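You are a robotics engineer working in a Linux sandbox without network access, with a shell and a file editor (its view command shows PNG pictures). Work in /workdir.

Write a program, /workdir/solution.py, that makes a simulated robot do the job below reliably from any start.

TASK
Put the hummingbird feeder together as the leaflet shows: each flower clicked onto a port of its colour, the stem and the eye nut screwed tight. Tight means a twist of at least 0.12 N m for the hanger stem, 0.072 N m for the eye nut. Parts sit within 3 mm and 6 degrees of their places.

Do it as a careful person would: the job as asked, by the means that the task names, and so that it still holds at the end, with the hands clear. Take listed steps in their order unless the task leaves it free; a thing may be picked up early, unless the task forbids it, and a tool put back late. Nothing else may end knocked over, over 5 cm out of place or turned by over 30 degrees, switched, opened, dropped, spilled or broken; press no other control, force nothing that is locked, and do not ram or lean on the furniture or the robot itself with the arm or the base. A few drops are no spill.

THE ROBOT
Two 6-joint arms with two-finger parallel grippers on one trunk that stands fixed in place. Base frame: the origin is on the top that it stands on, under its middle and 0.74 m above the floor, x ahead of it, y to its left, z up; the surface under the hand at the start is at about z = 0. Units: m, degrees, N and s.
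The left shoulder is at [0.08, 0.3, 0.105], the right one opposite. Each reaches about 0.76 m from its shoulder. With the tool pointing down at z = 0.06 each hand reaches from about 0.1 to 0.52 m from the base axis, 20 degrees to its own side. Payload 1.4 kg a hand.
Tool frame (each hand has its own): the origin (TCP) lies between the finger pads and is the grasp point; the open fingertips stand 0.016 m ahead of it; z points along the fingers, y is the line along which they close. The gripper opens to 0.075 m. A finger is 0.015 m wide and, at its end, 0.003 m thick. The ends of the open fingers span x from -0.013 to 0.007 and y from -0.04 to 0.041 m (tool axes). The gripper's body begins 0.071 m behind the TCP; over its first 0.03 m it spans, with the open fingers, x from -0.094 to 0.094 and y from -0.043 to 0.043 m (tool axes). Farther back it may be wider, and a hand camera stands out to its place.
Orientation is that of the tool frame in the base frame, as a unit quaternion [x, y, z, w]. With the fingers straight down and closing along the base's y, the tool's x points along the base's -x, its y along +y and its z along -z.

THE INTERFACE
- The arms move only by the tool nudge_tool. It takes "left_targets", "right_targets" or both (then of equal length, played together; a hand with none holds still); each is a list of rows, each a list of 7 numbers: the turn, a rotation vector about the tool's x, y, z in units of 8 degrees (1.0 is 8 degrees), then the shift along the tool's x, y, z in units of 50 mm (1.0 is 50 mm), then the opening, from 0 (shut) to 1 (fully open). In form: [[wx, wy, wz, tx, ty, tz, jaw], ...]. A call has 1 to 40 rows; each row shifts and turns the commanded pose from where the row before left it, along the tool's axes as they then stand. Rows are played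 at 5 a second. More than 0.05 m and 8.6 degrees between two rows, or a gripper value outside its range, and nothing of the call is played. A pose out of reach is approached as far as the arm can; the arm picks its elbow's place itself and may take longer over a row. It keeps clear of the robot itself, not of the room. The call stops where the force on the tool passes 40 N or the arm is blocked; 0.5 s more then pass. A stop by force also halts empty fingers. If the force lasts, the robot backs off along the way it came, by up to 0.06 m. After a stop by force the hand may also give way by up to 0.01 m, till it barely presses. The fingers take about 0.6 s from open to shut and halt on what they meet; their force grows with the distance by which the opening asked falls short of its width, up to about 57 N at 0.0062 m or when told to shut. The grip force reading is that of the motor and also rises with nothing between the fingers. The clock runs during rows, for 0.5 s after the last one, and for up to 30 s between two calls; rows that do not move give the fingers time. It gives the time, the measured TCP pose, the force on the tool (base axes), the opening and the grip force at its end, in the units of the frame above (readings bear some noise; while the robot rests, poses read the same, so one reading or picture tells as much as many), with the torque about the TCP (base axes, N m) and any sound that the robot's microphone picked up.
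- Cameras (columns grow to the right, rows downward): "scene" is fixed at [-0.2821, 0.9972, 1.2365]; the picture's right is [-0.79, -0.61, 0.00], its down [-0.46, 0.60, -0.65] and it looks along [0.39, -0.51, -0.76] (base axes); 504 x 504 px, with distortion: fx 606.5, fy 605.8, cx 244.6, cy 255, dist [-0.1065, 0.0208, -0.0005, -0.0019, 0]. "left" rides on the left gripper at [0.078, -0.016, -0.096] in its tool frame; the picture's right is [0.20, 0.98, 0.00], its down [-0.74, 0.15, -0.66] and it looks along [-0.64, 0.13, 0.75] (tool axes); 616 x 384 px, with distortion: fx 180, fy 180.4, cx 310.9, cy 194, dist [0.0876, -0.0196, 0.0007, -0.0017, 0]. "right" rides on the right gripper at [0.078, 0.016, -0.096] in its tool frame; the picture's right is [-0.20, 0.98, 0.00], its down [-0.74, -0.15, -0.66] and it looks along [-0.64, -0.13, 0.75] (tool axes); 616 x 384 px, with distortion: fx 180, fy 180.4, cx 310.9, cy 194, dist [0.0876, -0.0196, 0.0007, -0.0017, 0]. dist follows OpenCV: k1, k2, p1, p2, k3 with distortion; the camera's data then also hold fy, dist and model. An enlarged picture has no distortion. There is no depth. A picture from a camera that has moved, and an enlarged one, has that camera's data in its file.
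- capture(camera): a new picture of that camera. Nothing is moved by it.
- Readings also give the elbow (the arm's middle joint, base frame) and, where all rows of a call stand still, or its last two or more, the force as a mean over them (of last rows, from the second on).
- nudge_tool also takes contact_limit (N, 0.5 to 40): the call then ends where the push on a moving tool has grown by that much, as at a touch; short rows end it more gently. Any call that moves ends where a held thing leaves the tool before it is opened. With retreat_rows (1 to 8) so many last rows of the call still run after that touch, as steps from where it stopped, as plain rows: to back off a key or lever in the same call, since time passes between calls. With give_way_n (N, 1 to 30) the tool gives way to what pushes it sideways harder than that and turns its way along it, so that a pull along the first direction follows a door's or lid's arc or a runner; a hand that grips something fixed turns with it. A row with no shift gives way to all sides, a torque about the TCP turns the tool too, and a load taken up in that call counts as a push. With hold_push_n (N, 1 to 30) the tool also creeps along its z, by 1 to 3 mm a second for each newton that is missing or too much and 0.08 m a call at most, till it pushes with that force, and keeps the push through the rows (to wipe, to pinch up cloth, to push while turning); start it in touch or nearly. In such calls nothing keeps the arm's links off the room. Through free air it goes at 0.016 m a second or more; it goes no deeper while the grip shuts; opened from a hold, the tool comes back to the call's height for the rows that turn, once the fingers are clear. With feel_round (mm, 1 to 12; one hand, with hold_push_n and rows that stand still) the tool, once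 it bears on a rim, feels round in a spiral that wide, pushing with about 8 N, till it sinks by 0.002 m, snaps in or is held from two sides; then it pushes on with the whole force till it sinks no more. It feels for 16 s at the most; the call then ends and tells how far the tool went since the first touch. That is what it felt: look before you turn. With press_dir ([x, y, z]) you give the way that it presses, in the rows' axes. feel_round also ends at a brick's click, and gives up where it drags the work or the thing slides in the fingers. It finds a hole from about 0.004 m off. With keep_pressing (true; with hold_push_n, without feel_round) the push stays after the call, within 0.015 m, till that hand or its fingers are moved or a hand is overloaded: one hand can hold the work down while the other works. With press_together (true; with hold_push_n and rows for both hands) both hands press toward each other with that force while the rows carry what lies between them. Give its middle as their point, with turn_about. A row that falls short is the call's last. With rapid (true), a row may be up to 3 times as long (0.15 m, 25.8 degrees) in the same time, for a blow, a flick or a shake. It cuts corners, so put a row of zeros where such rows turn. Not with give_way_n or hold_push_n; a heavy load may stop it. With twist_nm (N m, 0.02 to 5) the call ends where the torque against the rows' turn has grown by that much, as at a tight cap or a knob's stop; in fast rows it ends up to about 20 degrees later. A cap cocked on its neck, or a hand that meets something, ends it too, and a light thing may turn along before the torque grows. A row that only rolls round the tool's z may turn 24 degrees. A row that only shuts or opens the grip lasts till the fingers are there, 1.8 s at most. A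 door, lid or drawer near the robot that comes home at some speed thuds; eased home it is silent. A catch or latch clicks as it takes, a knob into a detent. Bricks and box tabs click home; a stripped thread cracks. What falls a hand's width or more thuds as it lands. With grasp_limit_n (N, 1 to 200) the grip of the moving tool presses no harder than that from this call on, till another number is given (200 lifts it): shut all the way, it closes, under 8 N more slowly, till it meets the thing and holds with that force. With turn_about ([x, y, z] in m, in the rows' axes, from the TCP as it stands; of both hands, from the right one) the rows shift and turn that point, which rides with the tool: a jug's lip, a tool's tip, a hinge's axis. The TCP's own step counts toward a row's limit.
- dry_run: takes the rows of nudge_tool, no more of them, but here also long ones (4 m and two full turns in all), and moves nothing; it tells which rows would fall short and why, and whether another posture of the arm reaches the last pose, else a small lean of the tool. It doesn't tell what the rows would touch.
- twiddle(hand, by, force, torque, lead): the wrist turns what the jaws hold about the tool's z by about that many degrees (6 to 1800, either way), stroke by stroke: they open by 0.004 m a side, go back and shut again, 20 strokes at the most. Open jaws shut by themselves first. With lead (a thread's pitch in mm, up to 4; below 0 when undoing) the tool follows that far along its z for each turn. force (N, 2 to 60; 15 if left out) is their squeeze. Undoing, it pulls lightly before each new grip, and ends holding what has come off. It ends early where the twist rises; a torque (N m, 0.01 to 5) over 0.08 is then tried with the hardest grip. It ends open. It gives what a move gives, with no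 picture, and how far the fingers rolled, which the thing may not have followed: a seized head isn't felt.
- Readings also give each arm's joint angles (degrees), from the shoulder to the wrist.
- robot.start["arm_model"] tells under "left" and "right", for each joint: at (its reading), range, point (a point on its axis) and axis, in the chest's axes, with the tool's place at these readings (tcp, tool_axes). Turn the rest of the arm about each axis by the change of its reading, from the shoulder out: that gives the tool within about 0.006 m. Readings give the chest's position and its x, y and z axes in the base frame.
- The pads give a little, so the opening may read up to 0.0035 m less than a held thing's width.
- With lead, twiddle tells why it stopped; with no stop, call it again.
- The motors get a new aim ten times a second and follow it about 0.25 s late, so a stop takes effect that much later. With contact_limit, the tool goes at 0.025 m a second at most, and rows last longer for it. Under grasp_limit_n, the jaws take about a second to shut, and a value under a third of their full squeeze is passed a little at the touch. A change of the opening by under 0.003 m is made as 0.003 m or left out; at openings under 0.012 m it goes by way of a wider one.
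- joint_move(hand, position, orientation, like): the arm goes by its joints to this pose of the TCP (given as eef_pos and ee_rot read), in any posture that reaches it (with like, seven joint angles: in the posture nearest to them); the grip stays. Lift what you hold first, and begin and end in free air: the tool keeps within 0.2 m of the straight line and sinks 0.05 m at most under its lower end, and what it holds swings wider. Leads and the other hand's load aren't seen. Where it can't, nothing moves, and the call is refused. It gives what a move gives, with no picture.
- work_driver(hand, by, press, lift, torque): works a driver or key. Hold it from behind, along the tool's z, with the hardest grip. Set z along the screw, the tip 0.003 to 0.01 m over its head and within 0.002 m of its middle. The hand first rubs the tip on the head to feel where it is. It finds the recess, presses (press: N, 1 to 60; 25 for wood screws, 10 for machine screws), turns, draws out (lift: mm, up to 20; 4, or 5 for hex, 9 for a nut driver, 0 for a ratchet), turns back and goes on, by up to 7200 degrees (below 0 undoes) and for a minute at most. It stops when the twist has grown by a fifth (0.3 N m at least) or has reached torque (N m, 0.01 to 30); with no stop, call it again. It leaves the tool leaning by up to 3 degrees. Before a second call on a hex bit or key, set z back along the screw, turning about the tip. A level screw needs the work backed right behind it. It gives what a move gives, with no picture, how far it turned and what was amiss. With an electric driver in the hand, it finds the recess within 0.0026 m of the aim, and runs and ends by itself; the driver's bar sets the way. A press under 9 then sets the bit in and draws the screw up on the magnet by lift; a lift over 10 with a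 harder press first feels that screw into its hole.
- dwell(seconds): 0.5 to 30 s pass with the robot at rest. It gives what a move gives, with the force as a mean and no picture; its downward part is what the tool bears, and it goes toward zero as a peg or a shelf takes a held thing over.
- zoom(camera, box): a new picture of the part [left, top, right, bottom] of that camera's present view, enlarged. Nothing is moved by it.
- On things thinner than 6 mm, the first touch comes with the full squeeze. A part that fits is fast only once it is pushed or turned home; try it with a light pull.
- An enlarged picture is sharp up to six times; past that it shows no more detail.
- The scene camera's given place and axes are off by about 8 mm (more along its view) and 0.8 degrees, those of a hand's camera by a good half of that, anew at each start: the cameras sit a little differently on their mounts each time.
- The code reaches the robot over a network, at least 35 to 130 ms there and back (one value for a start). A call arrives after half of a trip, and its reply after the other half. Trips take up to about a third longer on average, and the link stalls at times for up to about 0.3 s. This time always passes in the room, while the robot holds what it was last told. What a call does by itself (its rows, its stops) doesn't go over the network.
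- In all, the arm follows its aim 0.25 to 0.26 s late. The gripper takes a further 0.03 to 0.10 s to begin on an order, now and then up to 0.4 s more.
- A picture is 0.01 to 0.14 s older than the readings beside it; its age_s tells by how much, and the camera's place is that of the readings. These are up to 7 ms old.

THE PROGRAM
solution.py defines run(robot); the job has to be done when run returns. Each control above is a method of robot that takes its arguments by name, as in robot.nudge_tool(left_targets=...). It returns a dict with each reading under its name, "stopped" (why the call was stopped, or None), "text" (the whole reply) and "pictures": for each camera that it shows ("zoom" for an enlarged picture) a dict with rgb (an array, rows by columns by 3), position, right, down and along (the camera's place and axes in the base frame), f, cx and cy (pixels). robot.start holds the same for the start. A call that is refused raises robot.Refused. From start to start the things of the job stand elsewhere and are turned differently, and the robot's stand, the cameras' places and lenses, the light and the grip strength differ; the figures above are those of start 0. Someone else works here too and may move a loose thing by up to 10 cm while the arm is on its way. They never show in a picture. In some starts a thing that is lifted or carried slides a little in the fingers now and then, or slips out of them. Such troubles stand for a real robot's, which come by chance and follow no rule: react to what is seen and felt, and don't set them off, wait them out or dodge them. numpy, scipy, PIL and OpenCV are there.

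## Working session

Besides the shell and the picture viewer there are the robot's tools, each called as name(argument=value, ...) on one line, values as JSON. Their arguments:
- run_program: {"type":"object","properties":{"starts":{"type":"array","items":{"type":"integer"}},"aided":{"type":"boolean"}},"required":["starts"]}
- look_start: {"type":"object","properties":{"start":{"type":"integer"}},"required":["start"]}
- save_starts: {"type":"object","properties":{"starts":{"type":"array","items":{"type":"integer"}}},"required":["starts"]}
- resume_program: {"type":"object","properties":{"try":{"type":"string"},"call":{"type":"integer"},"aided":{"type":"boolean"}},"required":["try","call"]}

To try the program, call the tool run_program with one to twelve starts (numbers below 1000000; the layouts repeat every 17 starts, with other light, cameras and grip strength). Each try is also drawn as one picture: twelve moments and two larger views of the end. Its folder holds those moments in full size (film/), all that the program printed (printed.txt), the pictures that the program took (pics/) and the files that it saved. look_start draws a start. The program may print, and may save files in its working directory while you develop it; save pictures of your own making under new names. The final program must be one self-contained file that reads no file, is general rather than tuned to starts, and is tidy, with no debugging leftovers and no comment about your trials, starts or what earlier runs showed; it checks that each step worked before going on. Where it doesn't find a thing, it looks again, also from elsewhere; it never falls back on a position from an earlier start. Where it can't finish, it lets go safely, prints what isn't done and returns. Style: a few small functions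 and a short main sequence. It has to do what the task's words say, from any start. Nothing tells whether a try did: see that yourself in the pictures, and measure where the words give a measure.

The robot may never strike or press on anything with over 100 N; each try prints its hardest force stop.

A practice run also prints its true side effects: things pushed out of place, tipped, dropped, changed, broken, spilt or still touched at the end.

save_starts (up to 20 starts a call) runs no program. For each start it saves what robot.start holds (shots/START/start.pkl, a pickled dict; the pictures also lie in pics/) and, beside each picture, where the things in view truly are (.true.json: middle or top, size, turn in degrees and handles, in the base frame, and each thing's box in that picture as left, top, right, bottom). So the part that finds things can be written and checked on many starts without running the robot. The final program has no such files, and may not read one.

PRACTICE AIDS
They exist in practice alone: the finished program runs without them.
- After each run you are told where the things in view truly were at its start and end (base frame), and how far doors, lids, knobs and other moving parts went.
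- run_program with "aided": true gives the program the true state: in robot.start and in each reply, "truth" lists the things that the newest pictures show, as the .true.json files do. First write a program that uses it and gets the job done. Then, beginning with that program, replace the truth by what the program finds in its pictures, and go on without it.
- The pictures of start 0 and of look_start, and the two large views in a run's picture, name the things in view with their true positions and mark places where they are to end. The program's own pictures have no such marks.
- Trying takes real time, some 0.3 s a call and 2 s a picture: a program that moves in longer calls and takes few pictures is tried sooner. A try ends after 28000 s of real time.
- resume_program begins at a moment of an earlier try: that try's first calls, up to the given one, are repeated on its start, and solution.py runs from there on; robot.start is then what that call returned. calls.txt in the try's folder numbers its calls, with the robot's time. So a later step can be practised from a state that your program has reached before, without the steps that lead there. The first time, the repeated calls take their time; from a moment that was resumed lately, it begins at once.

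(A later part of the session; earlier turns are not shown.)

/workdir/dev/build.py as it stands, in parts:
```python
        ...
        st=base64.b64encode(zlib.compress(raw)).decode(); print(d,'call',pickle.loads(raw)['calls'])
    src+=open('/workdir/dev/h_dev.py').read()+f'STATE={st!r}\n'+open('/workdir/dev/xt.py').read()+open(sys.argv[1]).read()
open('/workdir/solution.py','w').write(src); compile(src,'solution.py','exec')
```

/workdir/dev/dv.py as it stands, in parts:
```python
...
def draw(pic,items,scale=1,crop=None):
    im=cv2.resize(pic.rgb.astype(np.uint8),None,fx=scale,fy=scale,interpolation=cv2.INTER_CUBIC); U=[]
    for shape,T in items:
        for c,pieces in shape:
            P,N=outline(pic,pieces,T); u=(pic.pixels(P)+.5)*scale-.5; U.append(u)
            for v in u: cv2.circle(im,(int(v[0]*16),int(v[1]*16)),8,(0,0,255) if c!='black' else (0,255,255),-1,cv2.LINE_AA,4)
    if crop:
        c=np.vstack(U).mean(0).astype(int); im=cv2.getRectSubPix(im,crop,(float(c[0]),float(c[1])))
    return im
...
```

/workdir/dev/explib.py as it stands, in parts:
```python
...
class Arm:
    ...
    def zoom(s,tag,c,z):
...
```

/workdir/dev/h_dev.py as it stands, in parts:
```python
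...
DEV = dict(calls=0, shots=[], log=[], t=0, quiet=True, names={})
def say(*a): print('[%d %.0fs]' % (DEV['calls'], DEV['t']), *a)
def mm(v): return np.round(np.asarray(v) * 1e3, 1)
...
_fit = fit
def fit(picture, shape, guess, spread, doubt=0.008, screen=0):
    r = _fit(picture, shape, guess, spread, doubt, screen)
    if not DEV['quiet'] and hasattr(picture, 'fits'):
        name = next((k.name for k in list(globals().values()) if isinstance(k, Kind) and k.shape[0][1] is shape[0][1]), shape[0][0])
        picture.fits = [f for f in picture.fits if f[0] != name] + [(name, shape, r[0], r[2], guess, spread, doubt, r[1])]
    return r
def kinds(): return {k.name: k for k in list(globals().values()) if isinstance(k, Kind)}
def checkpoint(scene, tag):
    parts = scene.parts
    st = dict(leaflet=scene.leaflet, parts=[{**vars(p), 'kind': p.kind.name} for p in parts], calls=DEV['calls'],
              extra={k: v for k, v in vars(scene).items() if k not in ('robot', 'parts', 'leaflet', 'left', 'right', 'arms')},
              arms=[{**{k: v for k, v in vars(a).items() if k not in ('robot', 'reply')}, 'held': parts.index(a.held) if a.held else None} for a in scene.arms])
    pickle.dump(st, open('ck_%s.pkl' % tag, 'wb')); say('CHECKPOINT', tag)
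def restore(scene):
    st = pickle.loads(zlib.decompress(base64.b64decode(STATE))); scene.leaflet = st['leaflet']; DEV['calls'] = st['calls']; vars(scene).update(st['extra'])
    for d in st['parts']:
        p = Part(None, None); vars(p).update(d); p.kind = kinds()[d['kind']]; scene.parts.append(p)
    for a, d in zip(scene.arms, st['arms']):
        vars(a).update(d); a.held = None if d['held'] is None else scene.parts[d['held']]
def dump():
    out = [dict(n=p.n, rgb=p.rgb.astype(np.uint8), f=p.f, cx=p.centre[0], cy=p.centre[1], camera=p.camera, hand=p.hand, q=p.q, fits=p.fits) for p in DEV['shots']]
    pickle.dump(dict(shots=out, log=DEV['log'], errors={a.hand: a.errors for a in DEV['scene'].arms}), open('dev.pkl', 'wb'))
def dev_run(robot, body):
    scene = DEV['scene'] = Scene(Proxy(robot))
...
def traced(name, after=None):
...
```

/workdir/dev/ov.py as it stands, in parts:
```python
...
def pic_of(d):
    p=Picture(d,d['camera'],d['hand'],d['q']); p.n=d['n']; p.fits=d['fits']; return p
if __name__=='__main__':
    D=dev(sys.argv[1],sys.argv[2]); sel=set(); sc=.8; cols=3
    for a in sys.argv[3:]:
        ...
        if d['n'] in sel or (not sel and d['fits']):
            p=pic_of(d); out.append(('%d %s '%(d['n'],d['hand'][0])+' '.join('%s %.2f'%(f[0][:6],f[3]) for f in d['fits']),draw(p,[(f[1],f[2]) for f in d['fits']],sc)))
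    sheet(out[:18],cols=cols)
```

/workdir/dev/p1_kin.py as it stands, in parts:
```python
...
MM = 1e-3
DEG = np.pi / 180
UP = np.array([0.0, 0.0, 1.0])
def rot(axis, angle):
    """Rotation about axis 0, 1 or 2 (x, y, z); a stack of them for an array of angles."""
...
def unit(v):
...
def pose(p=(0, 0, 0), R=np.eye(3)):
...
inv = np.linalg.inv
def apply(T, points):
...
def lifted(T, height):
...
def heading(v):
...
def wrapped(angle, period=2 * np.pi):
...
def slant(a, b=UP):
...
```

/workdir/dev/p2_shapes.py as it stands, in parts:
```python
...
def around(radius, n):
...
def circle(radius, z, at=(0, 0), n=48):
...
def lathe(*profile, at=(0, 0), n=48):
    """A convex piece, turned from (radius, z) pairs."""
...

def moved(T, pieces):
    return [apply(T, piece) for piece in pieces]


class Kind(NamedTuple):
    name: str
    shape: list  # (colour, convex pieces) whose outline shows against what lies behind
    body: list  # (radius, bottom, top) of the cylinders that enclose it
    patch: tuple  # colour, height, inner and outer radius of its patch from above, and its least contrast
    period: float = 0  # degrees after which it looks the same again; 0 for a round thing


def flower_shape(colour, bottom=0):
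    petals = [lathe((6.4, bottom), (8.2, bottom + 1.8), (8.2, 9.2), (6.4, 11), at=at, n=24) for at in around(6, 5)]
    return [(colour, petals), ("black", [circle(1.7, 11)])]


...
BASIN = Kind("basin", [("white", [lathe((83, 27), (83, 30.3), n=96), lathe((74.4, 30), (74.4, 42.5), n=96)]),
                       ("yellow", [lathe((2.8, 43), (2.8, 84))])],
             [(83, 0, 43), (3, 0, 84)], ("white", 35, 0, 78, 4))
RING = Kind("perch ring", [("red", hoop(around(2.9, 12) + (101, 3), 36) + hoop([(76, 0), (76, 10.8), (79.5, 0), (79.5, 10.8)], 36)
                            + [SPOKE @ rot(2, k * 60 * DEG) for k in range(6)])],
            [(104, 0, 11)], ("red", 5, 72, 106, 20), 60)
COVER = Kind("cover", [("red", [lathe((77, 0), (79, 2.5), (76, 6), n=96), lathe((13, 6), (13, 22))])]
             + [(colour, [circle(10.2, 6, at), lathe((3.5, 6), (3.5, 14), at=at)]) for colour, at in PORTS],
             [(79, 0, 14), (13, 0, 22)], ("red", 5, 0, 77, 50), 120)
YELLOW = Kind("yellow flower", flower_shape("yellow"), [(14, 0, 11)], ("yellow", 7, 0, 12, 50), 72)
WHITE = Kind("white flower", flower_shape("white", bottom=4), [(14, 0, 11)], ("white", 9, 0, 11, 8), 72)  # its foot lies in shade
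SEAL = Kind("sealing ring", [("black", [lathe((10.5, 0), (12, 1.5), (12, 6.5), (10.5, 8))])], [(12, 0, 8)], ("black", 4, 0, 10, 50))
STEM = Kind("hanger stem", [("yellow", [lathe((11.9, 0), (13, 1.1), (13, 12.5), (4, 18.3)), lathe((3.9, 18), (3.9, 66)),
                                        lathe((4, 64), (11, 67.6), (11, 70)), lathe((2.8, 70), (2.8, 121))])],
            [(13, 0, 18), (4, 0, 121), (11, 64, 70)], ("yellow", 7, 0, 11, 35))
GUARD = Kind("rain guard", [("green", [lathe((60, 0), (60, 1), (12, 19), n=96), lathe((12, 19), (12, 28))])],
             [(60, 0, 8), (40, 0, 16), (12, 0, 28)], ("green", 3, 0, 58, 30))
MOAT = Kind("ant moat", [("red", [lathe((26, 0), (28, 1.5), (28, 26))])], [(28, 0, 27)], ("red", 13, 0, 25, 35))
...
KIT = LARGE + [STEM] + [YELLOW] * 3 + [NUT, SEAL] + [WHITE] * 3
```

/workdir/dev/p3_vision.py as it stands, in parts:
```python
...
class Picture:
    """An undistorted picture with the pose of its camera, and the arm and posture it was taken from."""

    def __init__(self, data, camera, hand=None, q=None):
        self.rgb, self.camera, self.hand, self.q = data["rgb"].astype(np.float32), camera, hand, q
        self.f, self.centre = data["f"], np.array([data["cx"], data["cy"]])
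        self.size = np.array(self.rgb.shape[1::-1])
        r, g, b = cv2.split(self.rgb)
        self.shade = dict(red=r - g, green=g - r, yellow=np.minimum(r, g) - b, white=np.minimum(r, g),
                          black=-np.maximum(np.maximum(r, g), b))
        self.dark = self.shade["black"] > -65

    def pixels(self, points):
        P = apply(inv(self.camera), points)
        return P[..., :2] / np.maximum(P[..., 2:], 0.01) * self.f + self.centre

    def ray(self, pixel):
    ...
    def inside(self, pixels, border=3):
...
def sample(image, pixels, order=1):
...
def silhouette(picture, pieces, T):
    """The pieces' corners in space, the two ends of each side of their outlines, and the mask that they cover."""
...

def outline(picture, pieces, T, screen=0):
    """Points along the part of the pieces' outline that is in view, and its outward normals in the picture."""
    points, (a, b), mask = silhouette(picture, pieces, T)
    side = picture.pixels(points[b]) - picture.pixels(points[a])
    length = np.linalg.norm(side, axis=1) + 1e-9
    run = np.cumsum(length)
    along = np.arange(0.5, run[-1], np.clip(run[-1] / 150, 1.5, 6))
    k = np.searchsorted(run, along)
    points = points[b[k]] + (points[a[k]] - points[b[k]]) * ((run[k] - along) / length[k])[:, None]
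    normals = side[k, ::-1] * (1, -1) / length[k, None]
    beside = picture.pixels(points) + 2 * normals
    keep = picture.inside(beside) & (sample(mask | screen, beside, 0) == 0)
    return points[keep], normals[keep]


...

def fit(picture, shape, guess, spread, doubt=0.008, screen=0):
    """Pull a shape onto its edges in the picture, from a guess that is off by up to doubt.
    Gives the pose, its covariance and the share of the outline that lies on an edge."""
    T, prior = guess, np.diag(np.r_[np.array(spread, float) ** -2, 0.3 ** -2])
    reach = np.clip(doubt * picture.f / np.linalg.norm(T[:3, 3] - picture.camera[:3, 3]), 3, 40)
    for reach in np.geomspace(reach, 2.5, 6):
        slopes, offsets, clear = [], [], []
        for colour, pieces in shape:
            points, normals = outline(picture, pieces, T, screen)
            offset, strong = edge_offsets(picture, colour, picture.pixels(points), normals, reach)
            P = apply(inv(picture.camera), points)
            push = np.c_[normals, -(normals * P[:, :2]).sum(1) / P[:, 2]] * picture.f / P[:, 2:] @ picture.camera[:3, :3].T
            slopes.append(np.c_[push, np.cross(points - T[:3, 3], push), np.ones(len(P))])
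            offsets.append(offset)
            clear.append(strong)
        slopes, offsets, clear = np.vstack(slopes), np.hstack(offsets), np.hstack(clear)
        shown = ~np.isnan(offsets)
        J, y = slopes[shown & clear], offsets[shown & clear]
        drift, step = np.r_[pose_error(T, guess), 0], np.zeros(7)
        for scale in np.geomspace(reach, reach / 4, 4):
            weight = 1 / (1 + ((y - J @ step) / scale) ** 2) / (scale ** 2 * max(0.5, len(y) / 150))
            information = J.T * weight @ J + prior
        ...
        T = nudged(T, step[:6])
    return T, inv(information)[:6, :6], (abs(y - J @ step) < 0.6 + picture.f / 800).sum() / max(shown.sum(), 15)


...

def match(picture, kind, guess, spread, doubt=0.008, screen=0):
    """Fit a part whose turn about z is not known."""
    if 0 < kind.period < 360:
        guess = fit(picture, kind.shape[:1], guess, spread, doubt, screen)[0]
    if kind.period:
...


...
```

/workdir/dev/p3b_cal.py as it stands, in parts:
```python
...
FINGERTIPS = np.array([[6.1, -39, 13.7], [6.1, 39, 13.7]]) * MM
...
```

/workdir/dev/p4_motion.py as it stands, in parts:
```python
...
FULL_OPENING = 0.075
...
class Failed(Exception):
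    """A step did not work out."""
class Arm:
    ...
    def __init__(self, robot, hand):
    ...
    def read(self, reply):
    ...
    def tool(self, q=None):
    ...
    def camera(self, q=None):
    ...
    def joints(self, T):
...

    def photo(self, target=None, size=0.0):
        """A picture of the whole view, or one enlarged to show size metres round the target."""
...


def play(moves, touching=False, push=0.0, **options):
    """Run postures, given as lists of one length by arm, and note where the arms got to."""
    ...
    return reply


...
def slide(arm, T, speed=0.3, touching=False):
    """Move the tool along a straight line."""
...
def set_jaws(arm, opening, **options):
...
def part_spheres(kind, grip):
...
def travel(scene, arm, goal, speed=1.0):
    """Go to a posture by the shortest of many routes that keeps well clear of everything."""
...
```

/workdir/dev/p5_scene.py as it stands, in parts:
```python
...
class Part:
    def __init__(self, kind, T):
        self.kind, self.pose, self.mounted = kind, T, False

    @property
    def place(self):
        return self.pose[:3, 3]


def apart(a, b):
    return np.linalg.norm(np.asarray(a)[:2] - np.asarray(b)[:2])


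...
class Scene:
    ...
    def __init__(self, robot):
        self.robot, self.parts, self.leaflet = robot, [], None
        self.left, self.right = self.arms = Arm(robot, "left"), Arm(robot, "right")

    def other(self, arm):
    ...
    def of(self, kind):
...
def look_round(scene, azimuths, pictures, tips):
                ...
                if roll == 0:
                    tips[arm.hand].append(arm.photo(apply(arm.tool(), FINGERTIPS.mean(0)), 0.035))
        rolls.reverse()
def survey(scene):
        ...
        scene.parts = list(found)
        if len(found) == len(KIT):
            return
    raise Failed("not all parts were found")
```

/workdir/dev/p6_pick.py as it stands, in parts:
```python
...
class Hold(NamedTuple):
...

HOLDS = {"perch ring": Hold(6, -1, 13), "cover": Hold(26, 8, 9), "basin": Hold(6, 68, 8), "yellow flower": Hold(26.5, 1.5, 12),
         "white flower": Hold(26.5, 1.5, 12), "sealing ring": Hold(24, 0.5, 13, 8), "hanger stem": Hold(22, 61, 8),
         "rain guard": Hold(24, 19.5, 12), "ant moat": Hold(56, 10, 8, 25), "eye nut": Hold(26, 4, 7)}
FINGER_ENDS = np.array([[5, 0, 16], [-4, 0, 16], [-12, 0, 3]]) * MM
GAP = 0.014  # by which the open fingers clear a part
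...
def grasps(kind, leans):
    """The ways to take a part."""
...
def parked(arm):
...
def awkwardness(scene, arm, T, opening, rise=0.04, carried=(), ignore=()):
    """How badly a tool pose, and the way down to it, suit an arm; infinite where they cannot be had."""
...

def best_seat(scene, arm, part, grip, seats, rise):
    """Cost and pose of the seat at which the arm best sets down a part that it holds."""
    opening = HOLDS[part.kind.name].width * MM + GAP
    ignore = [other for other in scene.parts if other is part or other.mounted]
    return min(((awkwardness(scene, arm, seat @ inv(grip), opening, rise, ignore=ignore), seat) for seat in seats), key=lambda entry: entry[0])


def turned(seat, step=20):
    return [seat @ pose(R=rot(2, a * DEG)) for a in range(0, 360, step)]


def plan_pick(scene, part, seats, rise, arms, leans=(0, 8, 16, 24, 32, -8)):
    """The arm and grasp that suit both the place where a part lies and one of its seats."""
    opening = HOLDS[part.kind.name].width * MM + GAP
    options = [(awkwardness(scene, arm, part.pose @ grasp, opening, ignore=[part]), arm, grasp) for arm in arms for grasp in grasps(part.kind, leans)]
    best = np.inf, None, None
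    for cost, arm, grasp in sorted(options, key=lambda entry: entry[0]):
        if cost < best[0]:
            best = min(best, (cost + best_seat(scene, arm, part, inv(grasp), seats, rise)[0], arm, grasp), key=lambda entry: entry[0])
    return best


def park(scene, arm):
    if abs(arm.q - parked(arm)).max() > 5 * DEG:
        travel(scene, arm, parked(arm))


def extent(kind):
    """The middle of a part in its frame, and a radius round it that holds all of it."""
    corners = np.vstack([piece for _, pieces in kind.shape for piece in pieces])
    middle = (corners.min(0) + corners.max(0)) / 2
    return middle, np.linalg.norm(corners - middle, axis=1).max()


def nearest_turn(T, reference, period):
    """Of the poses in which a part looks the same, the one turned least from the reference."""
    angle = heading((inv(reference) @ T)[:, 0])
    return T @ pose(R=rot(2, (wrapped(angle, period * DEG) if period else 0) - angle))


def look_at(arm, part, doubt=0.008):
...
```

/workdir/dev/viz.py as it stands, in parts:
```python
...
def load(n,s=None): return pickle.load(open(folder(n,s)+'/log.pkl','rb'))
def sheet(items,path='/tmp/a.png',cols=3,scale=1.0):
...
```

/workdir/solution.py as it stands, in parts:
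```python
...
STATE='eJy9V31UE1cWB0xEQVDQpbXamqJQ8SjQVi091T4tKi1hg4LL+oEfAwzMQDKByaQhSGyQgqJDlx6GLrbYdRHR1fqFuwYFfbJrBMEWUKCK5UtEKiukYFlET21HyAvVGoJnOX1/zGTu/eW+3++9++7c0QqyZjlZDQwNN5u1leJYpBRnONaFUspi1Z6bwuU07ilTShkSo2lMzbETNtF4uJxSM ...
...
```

View /tmp/a.png

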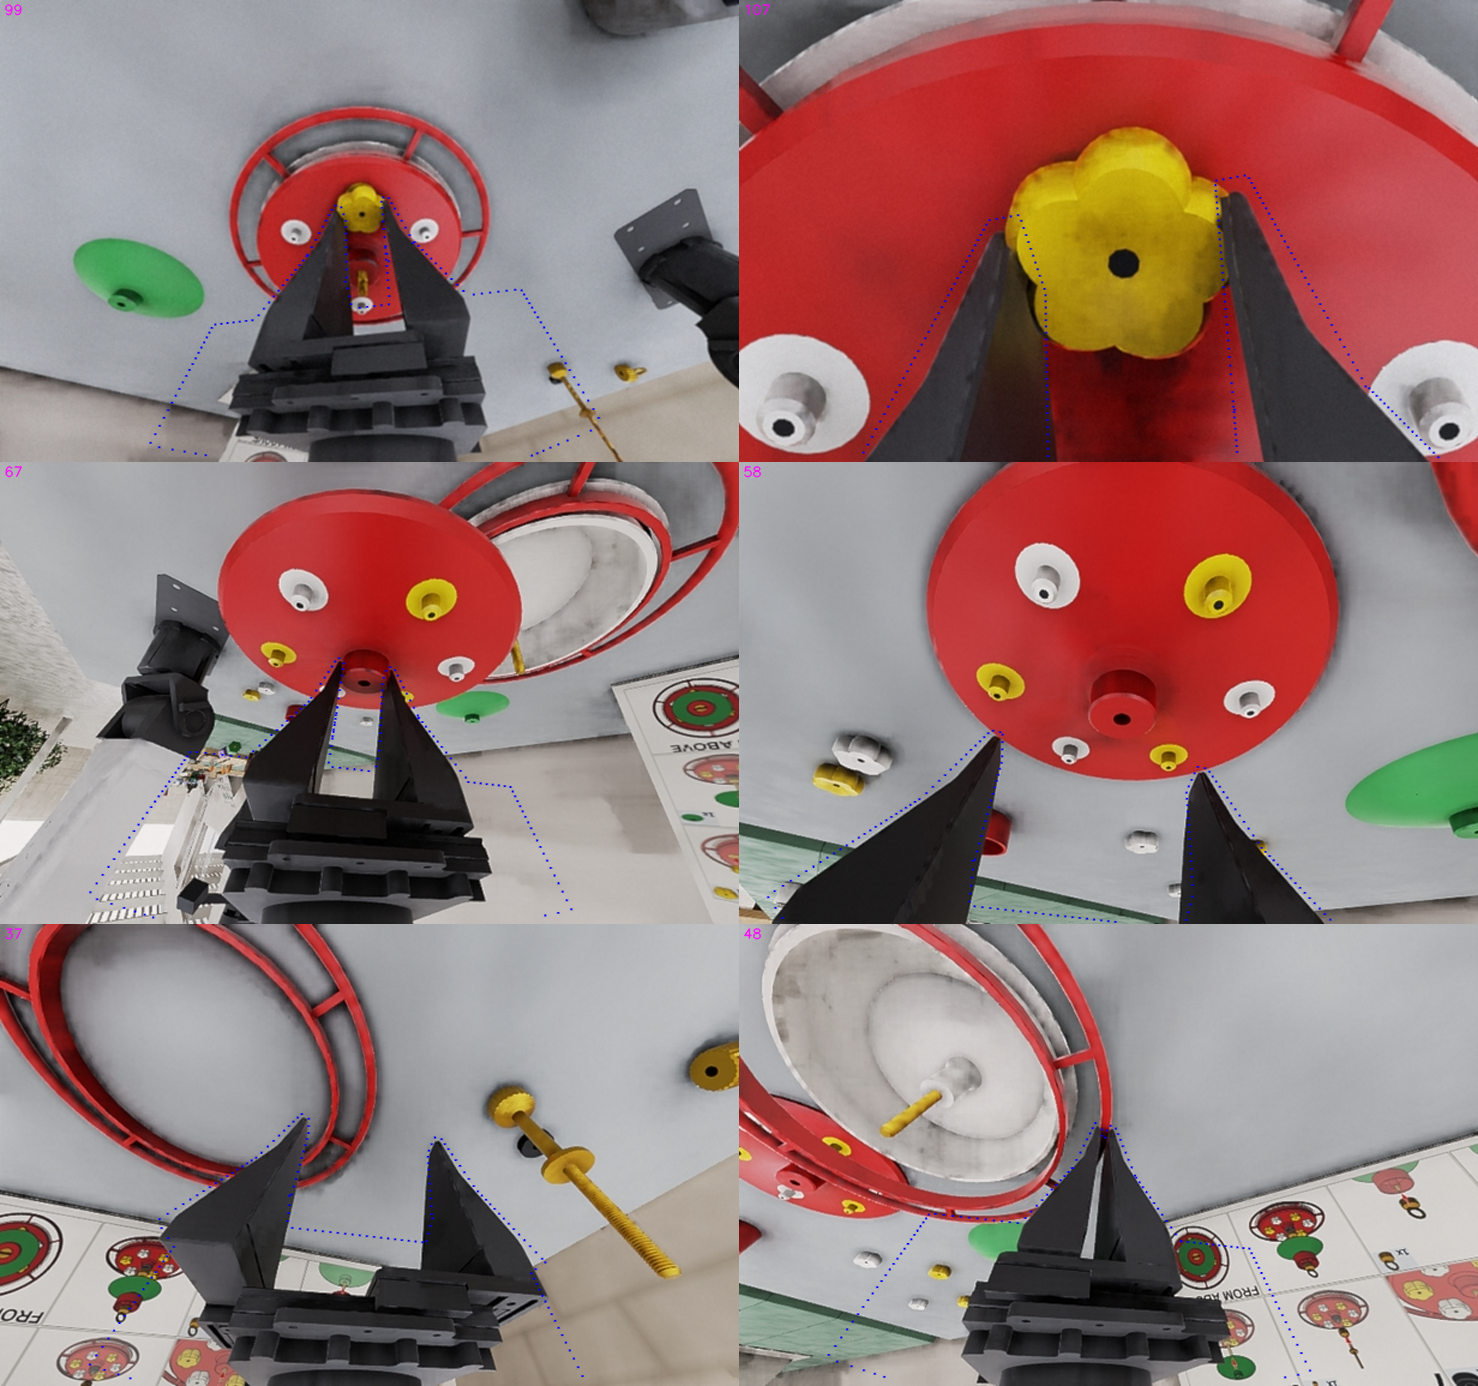

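```bash
cd /workdir/dev; python3 - <<'E'
s=open('p2_shapes.py').read()
old=s[s.index('def flower_shape'):s.index('PORTS =')]
new='''def flower_shape(colour, profile):
    return [(colour, [lathe(*profile, at=at, n=24) for at in around(7.3, 5)]), ("black", [circle(1.85, 11)])]


def hand_shape(width):
    """The fingers and their carriage in the tool's frame."""
    cuts = [[(x, y, z) for x in xs for y in (-0.5, thick)] for z, xs, thick in ((16.5, (-5, 7.5), 3.5), (-24, (-18, 8), 12), (-62, (-85, 9), 28))]
    cuts = np.array(cuts) * MM + (0, width / 2, 0)
    carriage = np.array(list(itertools.product((-95, 10), (-45, 45), (-62, -90)))) * MM
    return [np.vstack(cuts[k:k + 2]) * (1, side, 1) for k in (0, 1) for side in (1, -1)] + [carriage]


PETAL = [(4, 0), (6.7, 2.5), (7.6, 5.5), (7.6, 8.5), (7.3, 11)]
'''
s=s.replace(old,new)
s=s.replace('flower_shape("yellow")','flower_shape("yellow", PETAL)').replace('flower_shape("white", bottom=4)','flower_shape("white", PETAL[2:])')
s=s.replace("    shape: list  # (colour, convex pieces) whose outline shows against what lies behind","    shape: list  # (colour, convex pieces), the lowest first, whose outline shows against what lies behind")
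s=s.replace('''def moved(T, pieces):
    return [apply(T, piece) for piece in pieces]
''','''def moved(T, pieces):
    return [apply(T, piece) for piece in pieces]


def pieces_of(shape):
    return [piece for _, pieces in shape for piece in pieces]
''')
open('p2_shapes.py','w').write(s)

s=open('p3_vision.py').read()
s=s.replace('''    def __init__(self, data, camera, hand=None, q=None):''','''    def __init__(self, data, camera, hand=None, q=None):''')
s=s.replace('''        self.dark = self.shade["black"] > -65
''','''        self.dark = self.shade["black"] > -65
        self.screen = np.zeros(self.dark.shape, np.uint8)  # where the hand, or what it holds, hides the view

    def hide(self, pieces, T):
        self.screen = self.screen | silhouette(self, pieces, T)[2]
''')
s=s.replace('''def outline(picture, pieces, T, screen=0):
    """Points along the part of the pieces' outline that is in view, and its outward normals in the picture."""
    points, (a, b), mask = silhouette(picture, pieces, T)
''','''def outline(picture, pieces, T, screen):
    """Points along the part of the pieces' outline that is in view, its outward normals, and the screen with the pieces added."""
    points, (a, b), mask = silhouette(picture, pieces, T)
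''')
s=s.replace('''    keep = picture.inside(beside) & (sample(mask | screen, beside, 0) == 0)
    return points[keep], normals[keep]''','''    keep = picture.inside(beside) & (sample(mask | screen, beside, 0) == 0)
    return points[keep], normals[keep], mask | screen''')
s=s.replace("def fit(picture, shape, guess, spread, doubt=0.008, screen=0):","def fit(picture, shape, guess, spread, doubt=0.008):")
s=s.replace('''        slopes, offsets, clear = [], [], []
        for colour, pieces in shape:
            points, normals = outline(picture, pieces, T, screen)
''','''        slopes, offsets, clear, screen = [], [], [], picture.screen
        for colour, pieces in reversed(shape):
            points, normals, screen = outline(picture, pieces, T, screen)
            if not colour:
                continue
''')
s=s.replace("(abs(y - J @ step) < 0.6 + picture.f / 800).sum()","(abs(y - J @ step) < 0.6 + picture.f / 600).sum()")
s=s.replace('''def match(picture, kind, guess, spread, doubt=0.008, screen=0):''','''def match(picture, kind, guess, spread, doubt=0.008):''').replace("spread, doubt, screen)","spread, doubt)")
open('p3_vision.py','w').write(s)

s=open('p4_motion.py').read()
old=s[s.index('    def photo(self'):s.index('def play(')]
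new='''    def photo(self, points=None, margin=0.0):
        """A picture of the whole view, or one enlarged to show the points with a margin round them."""
        centre = half = np.array([308.0, 192.0])
        if points is not None:
            P = apply(inv(self.camera()), np.vstack([points + offset for offset in np.r_[np.eye(3), -np.eye(3)] * margin]))
            pixels = np.clip(centre + 190 * P[:, :2] / np.maximum(P[:, 2:], 0.01), 0, 2 * centre)
            half = half * np.clip((np.ptp(pixels, axis=0) / 2 / half).max(), 1 / 5, 1)
            centre = np.clip((pixels.min(0) + pixels.max(0)) / 2, half, 2 * centre - half)
        data = self.robot.zoom(camera=self.hand, box=np.r_[centre - half, centre + half].tolist())["pictures"]["zoom"]
        picture = Picture(data, self.camera(), self.hand, self.q)
        picture.hide(hand_shape(self.width), self.tool())
        return picture


'''
s=s.replace(old,new)
open('p4_motion.py','w').write(s)

s=open('p5_scene.py').read()
s=s.replace("arm.photo(apply(arm.tool(), FINGERTIPS.mean(0)), 0.035)","arm.photo(apply(arm.tool(), FINGERTIPS), 0.012)")
s=s.replace('''        self.kind, self.pose, self.mounted = kind, T, False
''','''        self.kind, self.pose = kind, T
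''').replace('''        return self.pose[:3, 3]

''','''        return self.pose[:3, 3]

    def corners(self):
        return apply(self.pose, np.vstack(pieces_of(self.kind.shape)))

''',1)
s=s.replace("self.robot, self.parts, self.leaflet = robot, [], None","self.robot, self.parts, self.leaflet, self.feeder = robot, [], None, None")
s=s.replace("        if len(found) == len(KIT):\n","        if len(found) == len(KIT):\n            scene.feeder = scene.of(BASIN)[0]\n")
open('p5_scene.py','w').write(s)

s=open('h_dev.py').read()
s=s.replace("def fit(picture, shape, guess, spread, doubt=0.008, screen=0):\n    r = _fit(picture, shape, guess, spread, doubt, screen)","def fit(picture, shape, guess, spread, doubt=0.008):\n    r = _fit(picture, shape, guess, spread, doubt)")
s=s.replace("(name, shape, r[0], r[2], guess, spread, doubt, r[1])","(name, shape, r[0], r[2], guess, spread, doubt, r[1], np.packbits(picture.screen))")
a=s.index('def checkpoint'); b=s.index('def dump')
s=s[:a]+'''def checkpoint(scene, tag):
    parts = scene.parts; K = kinds()
    ref = lambda p: None if p is None else parts.index(p)
    st = dict(leaflet=scene.leaflet, parts=[{**vars(p), 'kind': p.kind.name if K.get(p.kind.name) is p.kind else tuple(p.kind)} for p in parts], calls=DEV['calls'], feeder=ref(scene.feeder),
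              extra={k: v for k, v in vars(scene).items() if k not in ('robot', 'parts', 'leaflet', 'left', 'right', 'arms', 'feeder')},
              arms=[{**{k: v for k, v in vars(a).items() if k not in ('robot', 'reply')}, 'held': ref(a.held)} for a in scene.arms])
    pickle.dump(st, open('ck_%s.pkl' % tag, 'wb')); say('CHECKPOINT', tag)
def restore(scene):
    st = pickle.load(open('/workdir/dev/state.pkl', 'rb')) if STATE == 'file' else pickle.loads(zlib.decompress(base64.b64decode(STATE)))
    scene.leaflet = st['leaflet']; DEV['calls'] = st['calls']; vars(scene).update(st['extra'])
    for d in st['parts']:
        p = Part(None, None); vars(p).update(d); p.kind = kinds()[d['kind']] if isinstance(d['kind'], str) else Kind(*d['kind']); scene.parts.append(p)
    scene.feeder = scene.parts[st['feeder']] if 'feeder' in st else scene.of(BASIN)[0]
    for a, d in zip(scene.arms, st['arms']):
        vars(a).update(d); a.held = None if d['held'] is None else scene.parts[d['held']]
'''+s[b:]
s=s.replace("hand=p.hand, q=p.q, fits=p.fits)","hand=p.hand, q=p.q, fits=p.fits, screen=np.packbits(p.screen))")
open('h_dev.py','w').write(s)

s=open('dv.py').read()
s=s.replace('''    for shape,T in items:
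        for c,pieces in shape:
            P,N=outline(pic,pieces,T); u=''','''    for shape,T,*scr in items:
        screen=np.unpackbits(scr[0]).reshape(pic.dark.shape) if scr else pic.screen
        for c,pieces in shape[::-1]:
            P,N,screen=outline(pic,pieces,T,screen)
            if not c: continue
            u=''').replace("P,N=outline(pic,pieces,T)\n","P,N,_=outline(pic,pieces,T,pic.screen)\n")
open('dv.py','w').write(s)
s=open('ov.py').read()
s=s.replace("[(f[1],f[2]) for f in d['fits']]","[(f[1],f[2],*f[8:9]) for f in d['fits']]").replace("p.fits=d['fits']; return p","p.fits=d['fits']\n    if 'screen' in d: p.screen=np.unpackbits(d['screen']).reshape(p.dark.shape)\n    return p")
open('ov.py','w').write(s)
E
ls /workdir/runs/002_start0/pics/*.png | head -20; sed -n 1,40p t8.py
```

```text
/workdir/runs/002_start0/pics/000_left.png
/workdir/runs/002_start0/pics/000_right.png
/workdir/runs/002_start0/pics/000_scene.png
/workdir/runs/002_start0/pics/001_zoom.png
/workdir/runs/002_start0/pics/002_zoom.png
/workdir/runs/002_start0/pics/003_zoom.png
/workdir/runs/002_start0/pics/004_zoom.png
/workdir/runs/002_start0/pics/005_zoom.png
/workdir/runs/002_start0/pics/006_zoom.png
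/workdir/runs/002_start0/pics/007_zoom.png
/workdir/runs/002_start0/pics/008_zoom.png
/workdir/runs/002_start0/pics/009_zoom.png
/workdir/runs/002_start0/pics/010_zoom.png
/workdir/runs/002_start0/pics/011_zoom.png
/workdir/runs/002_start0/pics/012_left.png
from t2 import *
import dv
class Fake:
    def __init__(s,L): s.start=L[0]['r']
for s in map(int,sys.argv[2:]):
    tr=truth(s); t0=time.time(); L=load(sys.argv[1],s); scene=Scene(Fake(L))
    def sweep(*a,**k): pass
    def look_round(scene,az,pictures,tips):
        if pictures: raise Failed('again')
        for e in L:
            if 'pic' in e and abs(e['q'][0])<80*DEG:
                arm=scene.left if e['hand']=='left' else scene.right; arm.read(e['r']); p=Picture(e['pic'],arm.camera(),arm.hand,arm.q)
                (tips[arm.hand] if e['tag']=='tips' else pictures).append(p)
    dv.sweep,dv.look_round=sweep,look_round
    try: survey(scene)
    except Failed as e: print('FAILED',e)
    D=[]
    for p in scene.parts:
        c=apply(p.pose,[.0065,0,0]) if p.kind is NUT else p.place
        cand=[t for t in tr if NAME.get(t['name']) is p.kind]
        t=min(cand,key=lambda t:apart(t['centre'],c)) if cand else None
        D.append((c[:2]-t['centre'][:2])*1e3 if t else [np.nan]*2)
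        if t and p.kind.period in(60,120,360): print(p.kind.name,'yaw',round(wrapped(heading(p.pose[:,0])/DEG-t['yaw'],p.kind.period)),end='; ')
    D=np.array(D); m=np.nanmedian(D,0); t=[t for t in tr if t['name']=='leaflet'][0]
    print('\n',s,'t %.0f'%(time.time()-t0),len(D),'mean',m,' '.join('%s:%.0f'%(p.kind.name[:4],np.linalg.norm(d-m)) for p,d in zip(scene.parts,D)),'leaf',(apply(scene.leaflet,[.0965,0,0])[:2]-t['centre'][:2])*1e3-m,round(heading(scene.leaflet[:,0])/DEG-t['yaw']-90))
```

```bash
cd /workdir/dev; python3 - <<'E'
import cv2,glob,numpy as np
from viz import sheet
fs=sorted(glob.glob('/workdir/runs/003_start0/pics/*.png'))
print(fs)
import pickle
try:
    L=pickle.load(open('/workdir/runs/003_start0/log.pkl','rb')); print(len(L))
except Exception as e: print(e)
E
ls /workdir/runs/003_start0 /workdir/runs/002_start0
```

```text
['/workdir/runs/003_start0/pics/000_left.png', '/workdir/runs/003_start0/pics/000_right.png', '/workdir/runs/003_start0/pics/000_scene.png', '/workdir/runs/003_start0/pics/036_left.png', '/workdir/runs/003_start0/pics/037_zoom.png']
[Errno 2] No such file or directory: '/workdir/runs/003_start0/log.pkl'
/workdir/runs/002_start0:
calls.txt
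film
film.png
pics
printed.txt
solution.py

/workdir/runs/003_start0:
calls.txt
film
film.png
pics
printed.txt
solution.py
```

```bash
cd /workdir/dev; python3 - <<'E'
import cv2,glob,numpy as np
from viz import sheet
fs=sorted(glob.glob('/workdir/runs/002_start0/pics/*zoom.png'))+['/workdir/runs/003_start0/pics/037_zoom.png']
sheet([(f[-12:-9],cv2.imread(f)[...,::-1]) for f in fs],cols=4,scale=.6)
E
```

```text
(no output)
```

View /tmp/a.png

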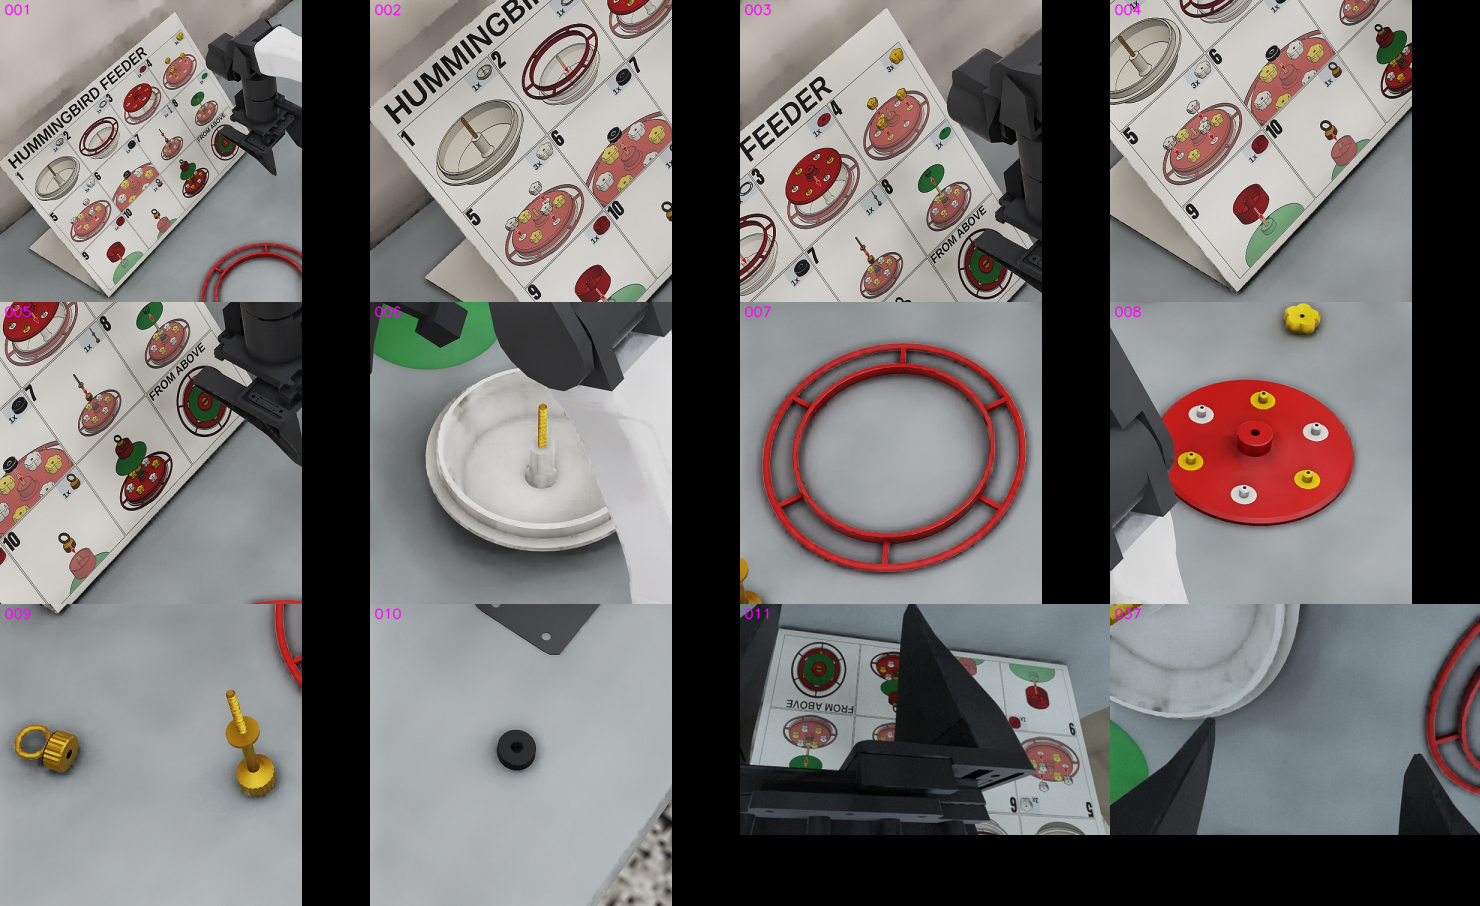

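```bash
cd /workdir/dev; python3 - <<'E'
s=open('p6_pick.py').read()
a=s.index('def best_seat(')
s=s[:a]+'''def best_seat(scene, arm, part, grip, seats, rise):
    """Cost and pose of the seat at which the arm best sets down a part that it holds."""
    opening = HOLDS[part.kind.name].width * MM + GAP
    ignore = [part, scene.feeder]
    return min(((awkwardness(scene, arm, seat @ inv(grip), opening, rise, ignore=ignore), seat) for seat in seats), key=lambda entry: entry[0])


def turned(seat, step=20):
    return [seat @ pose(R=rot(2, a * DEG)) for a in range(0, 360, step)]


def plan_pick(scene, part, seats, rise, arms, leans=(0, 8, 16, 24, 32, -8)):
    """The arm and grasp that suit both the place where a part lies and one of its seats."""
    opening = HOLDS[part.kind.name].width * MM + GAP
    options = [(awkwardness(scene, arm, part.pose @ grasp, opening, ignore=[part]), arm, grasp) for arm in arms for grasp in grasps(part.kind, leans)]
    best = np.inf, None, None
    for cost, arm, grasp in sorted(options, key=lambda entry: entry[0]):
        if cost < best[0]:
            best = min(best, (cost + best_seat(scene, arm, part, inv(grasp), seats, rise)[0], arm, grasp), key=lambda entry: entry[0])
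    return best


def park(scene, arm):
    if abs(arm.q - parked(arm)).max() > 5 * DEG:
        travel(scene, arm, parked(arm))


def upright(T):
    return pose(T[:3, 3], rot(2, heading(T[:, 0])))


def nearest_turn(T, reference, period=0):
    """Of the poses in which a part looks the same, the one turned least from the reference."""
    angle = heading((inv(reference) @ T)[:, 0])
    return T @ pose(R=rot(2, (wrapped(angle, period * DEG) if period else 0) - angle))


def look_at(arm, part, doubt=0.008, picture=None):
    """Correct a part's pose from a close picture; False if it is not there."""
    picture = picture or arm.photo(part.corners(), doubt)
    T, _, score = match(picture, part.kind, upright(part.pose), (doubt, doubt, doubt / 3, 0.008, 0.008, 0.3), doubt)
    if score > 0.55:
        part.pose = nearest_turn(T, part.pose, part.kind.period) if part.kind.period else T
    return score > 0.55


def look_at_held(arm, picture=None):
    """Correct the pose of the held part in the tool's frame, and hide it in the picture; gives the score of the fit."""
    part = arm.held
    part.pose = arm.tool() @ arm.grip
    picture = picture or arm.photo(part.corners(), 0.005)
    small = part.kind.body[0][0] < 20 and part.kind is not STEM
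    spread = (0.003, 0.003, 0.0001, 0.003, 0.003, 0.1) if small else (0.003, 0.003, 0.002, 0.03, 0.03, 0.1)
    part.pose, _, score = fit(picture, part.kind.shape, part.pose, spread, 0.004)
    arm.grip = inv(arm.tool()) @ part.pose
    picture.hide(pieces_of(part.kind.shape), part.pose)
    return score


def miss(arm, T):
    """By how much the fingertips lie off their place for the tool pose T."""
    return apply(arm.tool(), FINGERTIPS.mean(0)) - apply(T, FINGERTIPS.mean(0))


def settle(arm, T, tolerance=0.001, tries=3):
    for _ in range(tries):
        slide(arm, T)
        if np.linalg.norm(miss(arm, T)) < tolerance:
            break


def touch_table(arm, part, grasp):
    """Feel with the open fingers how high the table lies, and move the part along the line of sight to that height."""
    sight = part.place - arm.camera()[:3, 3]
    slide(arm, lifted(part.pose @ grasp, -0.007), 0.15, touching=True)
    part.pose[:3, 3] += sight / sight[2] * (apply(arm.tool(), FINGER_ENDS)[:, 2].min() - part.place[2])


def pick(scene, part, seats, rise):
    hold = HOLDS[part.kind.name]
    cost, arm, grasp = plan_pick(scene, part, seats, rise, scene.arms)
    if arm is None:
        raise Failed("no way to take the " + part.kind.name)
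    park(scene, scene.other(arm))
    arm.opening = FULL_OPENING
    travel(scene, arm, arm.joints(lifted(part.pose @ grasp, 0.04)))
    if not look_at(arm, part):
        raise Failed("the %s is not there" % part.kind.name)
    arm.opening = hold.width * MM + GAP
    slide(arm, lifted(upright(part.pose) @ grasp, 0.016))
    look_at(arm, part, 0.004)
    part.pose = upright(part.pose)
    if 0 < hold.floor < 3:
        touch_table(arm, part, grasp)
    settle(arm, part.pose @ grasp, 0.001)
    set_jaws(arm, 0, grasp_limit_n=hold.force)
    arm.held, arm.grip = part, inv(arm.tool()) @ part.pose
    slide(arm, lifted(arm.tool(), 0.03))
    look_at_held(arm)
    return arm
'''
s=s.replace('"yellow flower": Hold(26.5, 1.5, 12)','"yellow flower": Hold(26.5, 2, 12)').replace('"white flower": Hold(26.5, 1.5, 12)','"white flower": Hold(26.5, 2, 12)').replace('Hold(24, 0.5, 13, 8)','Hold(24, 1.5, 13, 8)')
open('p6_pick.py','w').write(s)
E
cat > p7_mount.py <<'E'


# ------------------------------------------------------------------ mounting


def height_over(scene, arm, seat):
    """How high the held part is over a seat on the feeder."""
    return (inv(scene.feeder.pose @ seat) @ arm.tool() @ arm.grip)[2, 3]


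def over(scene, arm, seat, height, aside=(0, 0)):
    """The tool pose that holds the part over a seat on the feeder."""
    return nearest_turn(scene.feeder.pose @ seat @ pose([*aside, height]), arm.tool() @ arm.grip) @ inv(arm.grip)


def look_at_both(scene, arm, doubt):
    arm.held.pose = arm.tool() @ arm.grip
    picture = arm.photo(np.vstack([arm.held.corners(), scene.feeder.corners()]), doubt)
    look_at_held(arm, picture)
    return look_at(arm, scene.feeder, doubt, picture)


def bring(scene, arm, seats, entry):
    """Carry the held part to where the camera sees both it and the feeder; gives the seat that it is meant for."""
    part, feeder = arm.held, scene.feeder
    seat = best_seat(scene, arm, part, arm.grip, [feeder.pose @ seat for seat in seats], entry + 0.015)[1]
    above = lifted(seat, entry + 0.015) @ inv(arm.grip)
    aside = part.kind.body[0][0] * MM * 1.4 * (part.kind in (COVER, GUARD, MOAT))
    views = [pose(side * aside * unit(above[:3, 1] * (1, 1, 0))) @ above for side in (1, -1)]
    carried = part_spheres(part.kind, arm.grip)
    travel(scene, arm, arm.joints(min(views, key=lambda T: awkwardness(scene, arm, T, arm.width, 0, carried))), 0.7)
    seat = inv(feeder.pose) @ seat
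    if not look_at_both(scene, arm, 0.01):
        raise Failed("the feeder is not there")
    if aside:
        slide(arm, over(scene, arm, seat, entry + 0.012))
    return seat


def align(scene, arm, seat, height, aside=(0, 0)):
    """Hold the part just over its seat, by what the camera sees."""
    for _ in range(4):
        settle(arm, over(scene, arm, seat, height, aside), 0.0012, 2)
        look_at_both(scene, arm, 0.003)
        if np.linalg.norm((inv(scene.feeder.pose @ seat) @ arm.held.pose)[:2, 3] - aside) < 0.0008:
            break


def join(scene, arm, seat):
    """Let go of the part on its seat; from now on it belongs to the feeder."""
    part, feeder = arm.held, scene.feeder
    seat = nearest_turn(seat, inv(feeder.pose) @ arm.tool() @ arm.grip)
    shape = [(colour * (part.kind is not RING), moved(seat, pieces)) for colour, pieces in part.kind.shape]
    body = [(radius + apart(seat[:3, 3], (0, 0)) / MM, bottom + seat[2, 3] / MM, top + seat[2, 3] / MM) for radius, bottom, top in part.kind.body]
    feeder.kind = feeder.kind._replace(shape=feeder.kind.shape + shape, body=feeder.kind.body + body)
    scene.parts.remove(part)
    arm.held = None
    return seat
E
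cat > xt.py <<'E'
traced('slide',lambda r,arm,T,*a,**k: V>1 and say('slide',mm(miss(arm,T)),'F',arm.reply[arm.hand+'_contact_force']))
traced('travel',lambda r,scene,arm,goal,*a,**k: V>1 and say('travel',arm.hand,np.round(goal/DEG),'lean %.0f'%(slant(-arm.tool()[:3,2])/DEG)))
traced('look_at',lambda r,arm,part,*a,**k: (V>1 or not r) and say('look',part.kind.name,r,mm(part.place),'tilt',mm(part.pose[:2,2])*.0573))
traced('look_at_held',lambda r,arm,*a,**k: (V>1 or r<.6) and say('held %.2f'%r,'width',mm(arm.width),mm(arm.grip[:3,3]),'tilt',mm((arm.tool()@arm.grip)[:2,2])*.0573))
V=2
def rep(t,scene,arm,seat):
    r=arm.reply; h=arm.hand; P=inv(scene.feeder.pose@seat)@arm.tool()@arm.grip
    say(t,'over seat',mm(P[:3,3]),'tilt',mm(P[:2,2])*.0573,'F',r.get(h+'_mean force',r[h+'_contact_force']),'tq',r[h+'_torque'])
def run(robot): dev_run(robot,body)
E
cat > x6.py <<'E'
def body(scene):
    DEV['quiet']=False
    f=scene.feeder; ring,cover=scene.of(RING)[0],scene.of(COVER)[0]
    f.pose=lifted(cover.pose,-.042); a=scene.left
    for p,h in((ring,.0303),(cover,.042)):
        a.held=p; a.grip=inv(a.tool())@p.pose; join(scene,a,pose(UP*h))
    slide(a,lifted(a.tool(),.03))
    seal=scene.of(SEAL)[0]; seats=turned(pose(UP*.064),30)
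    arm=pick(scene,seal,[f.pose@s for s in seats],.035); checkpoint(scene,'seal_held')
    seat=bring(scene,arm,seats,.020); align(scene,arm,seat,.025); checkpoint(scene,'seal_over')
    for h in (.019,.014,-.002):
        slide(arm,over(scene,arm,seat,h),.1,True); rep(h,scene,arm,seat)
    look_at_both(scene,arm,.003); rep('seen',scene,arm,seat)
    set_jaws(arm,.038); join(scene,arm,seat); slide(arm,lifted(arm.tool(),.045)); look_at(arm,f); checkpoint(scene,'seal_done')
    stem=scene.of(STEM)[0]; seats=turned(pose(UP*.072),30)
    arm=pick(scene,stem,[f.pose@s for s in seats],.03); checkpoint(scene,'stem_held')
    seat=bring(scene,arm,seats,.012); align(scene,arm,seat,.017); checkpoint(scene,'stem_over')
    for h in (.011,.008,.005):
        slide(arm,over(scene,arm,seat,h),.1,True); rep(h,scene,arm,seat)
    look_at_both(scene,arm,.003); rep('seen',scene,arm,seat)
E
python3 build.py x6.py 13 12 cover_done
```

```text
/workdir/runs/013_start12 call 77
```

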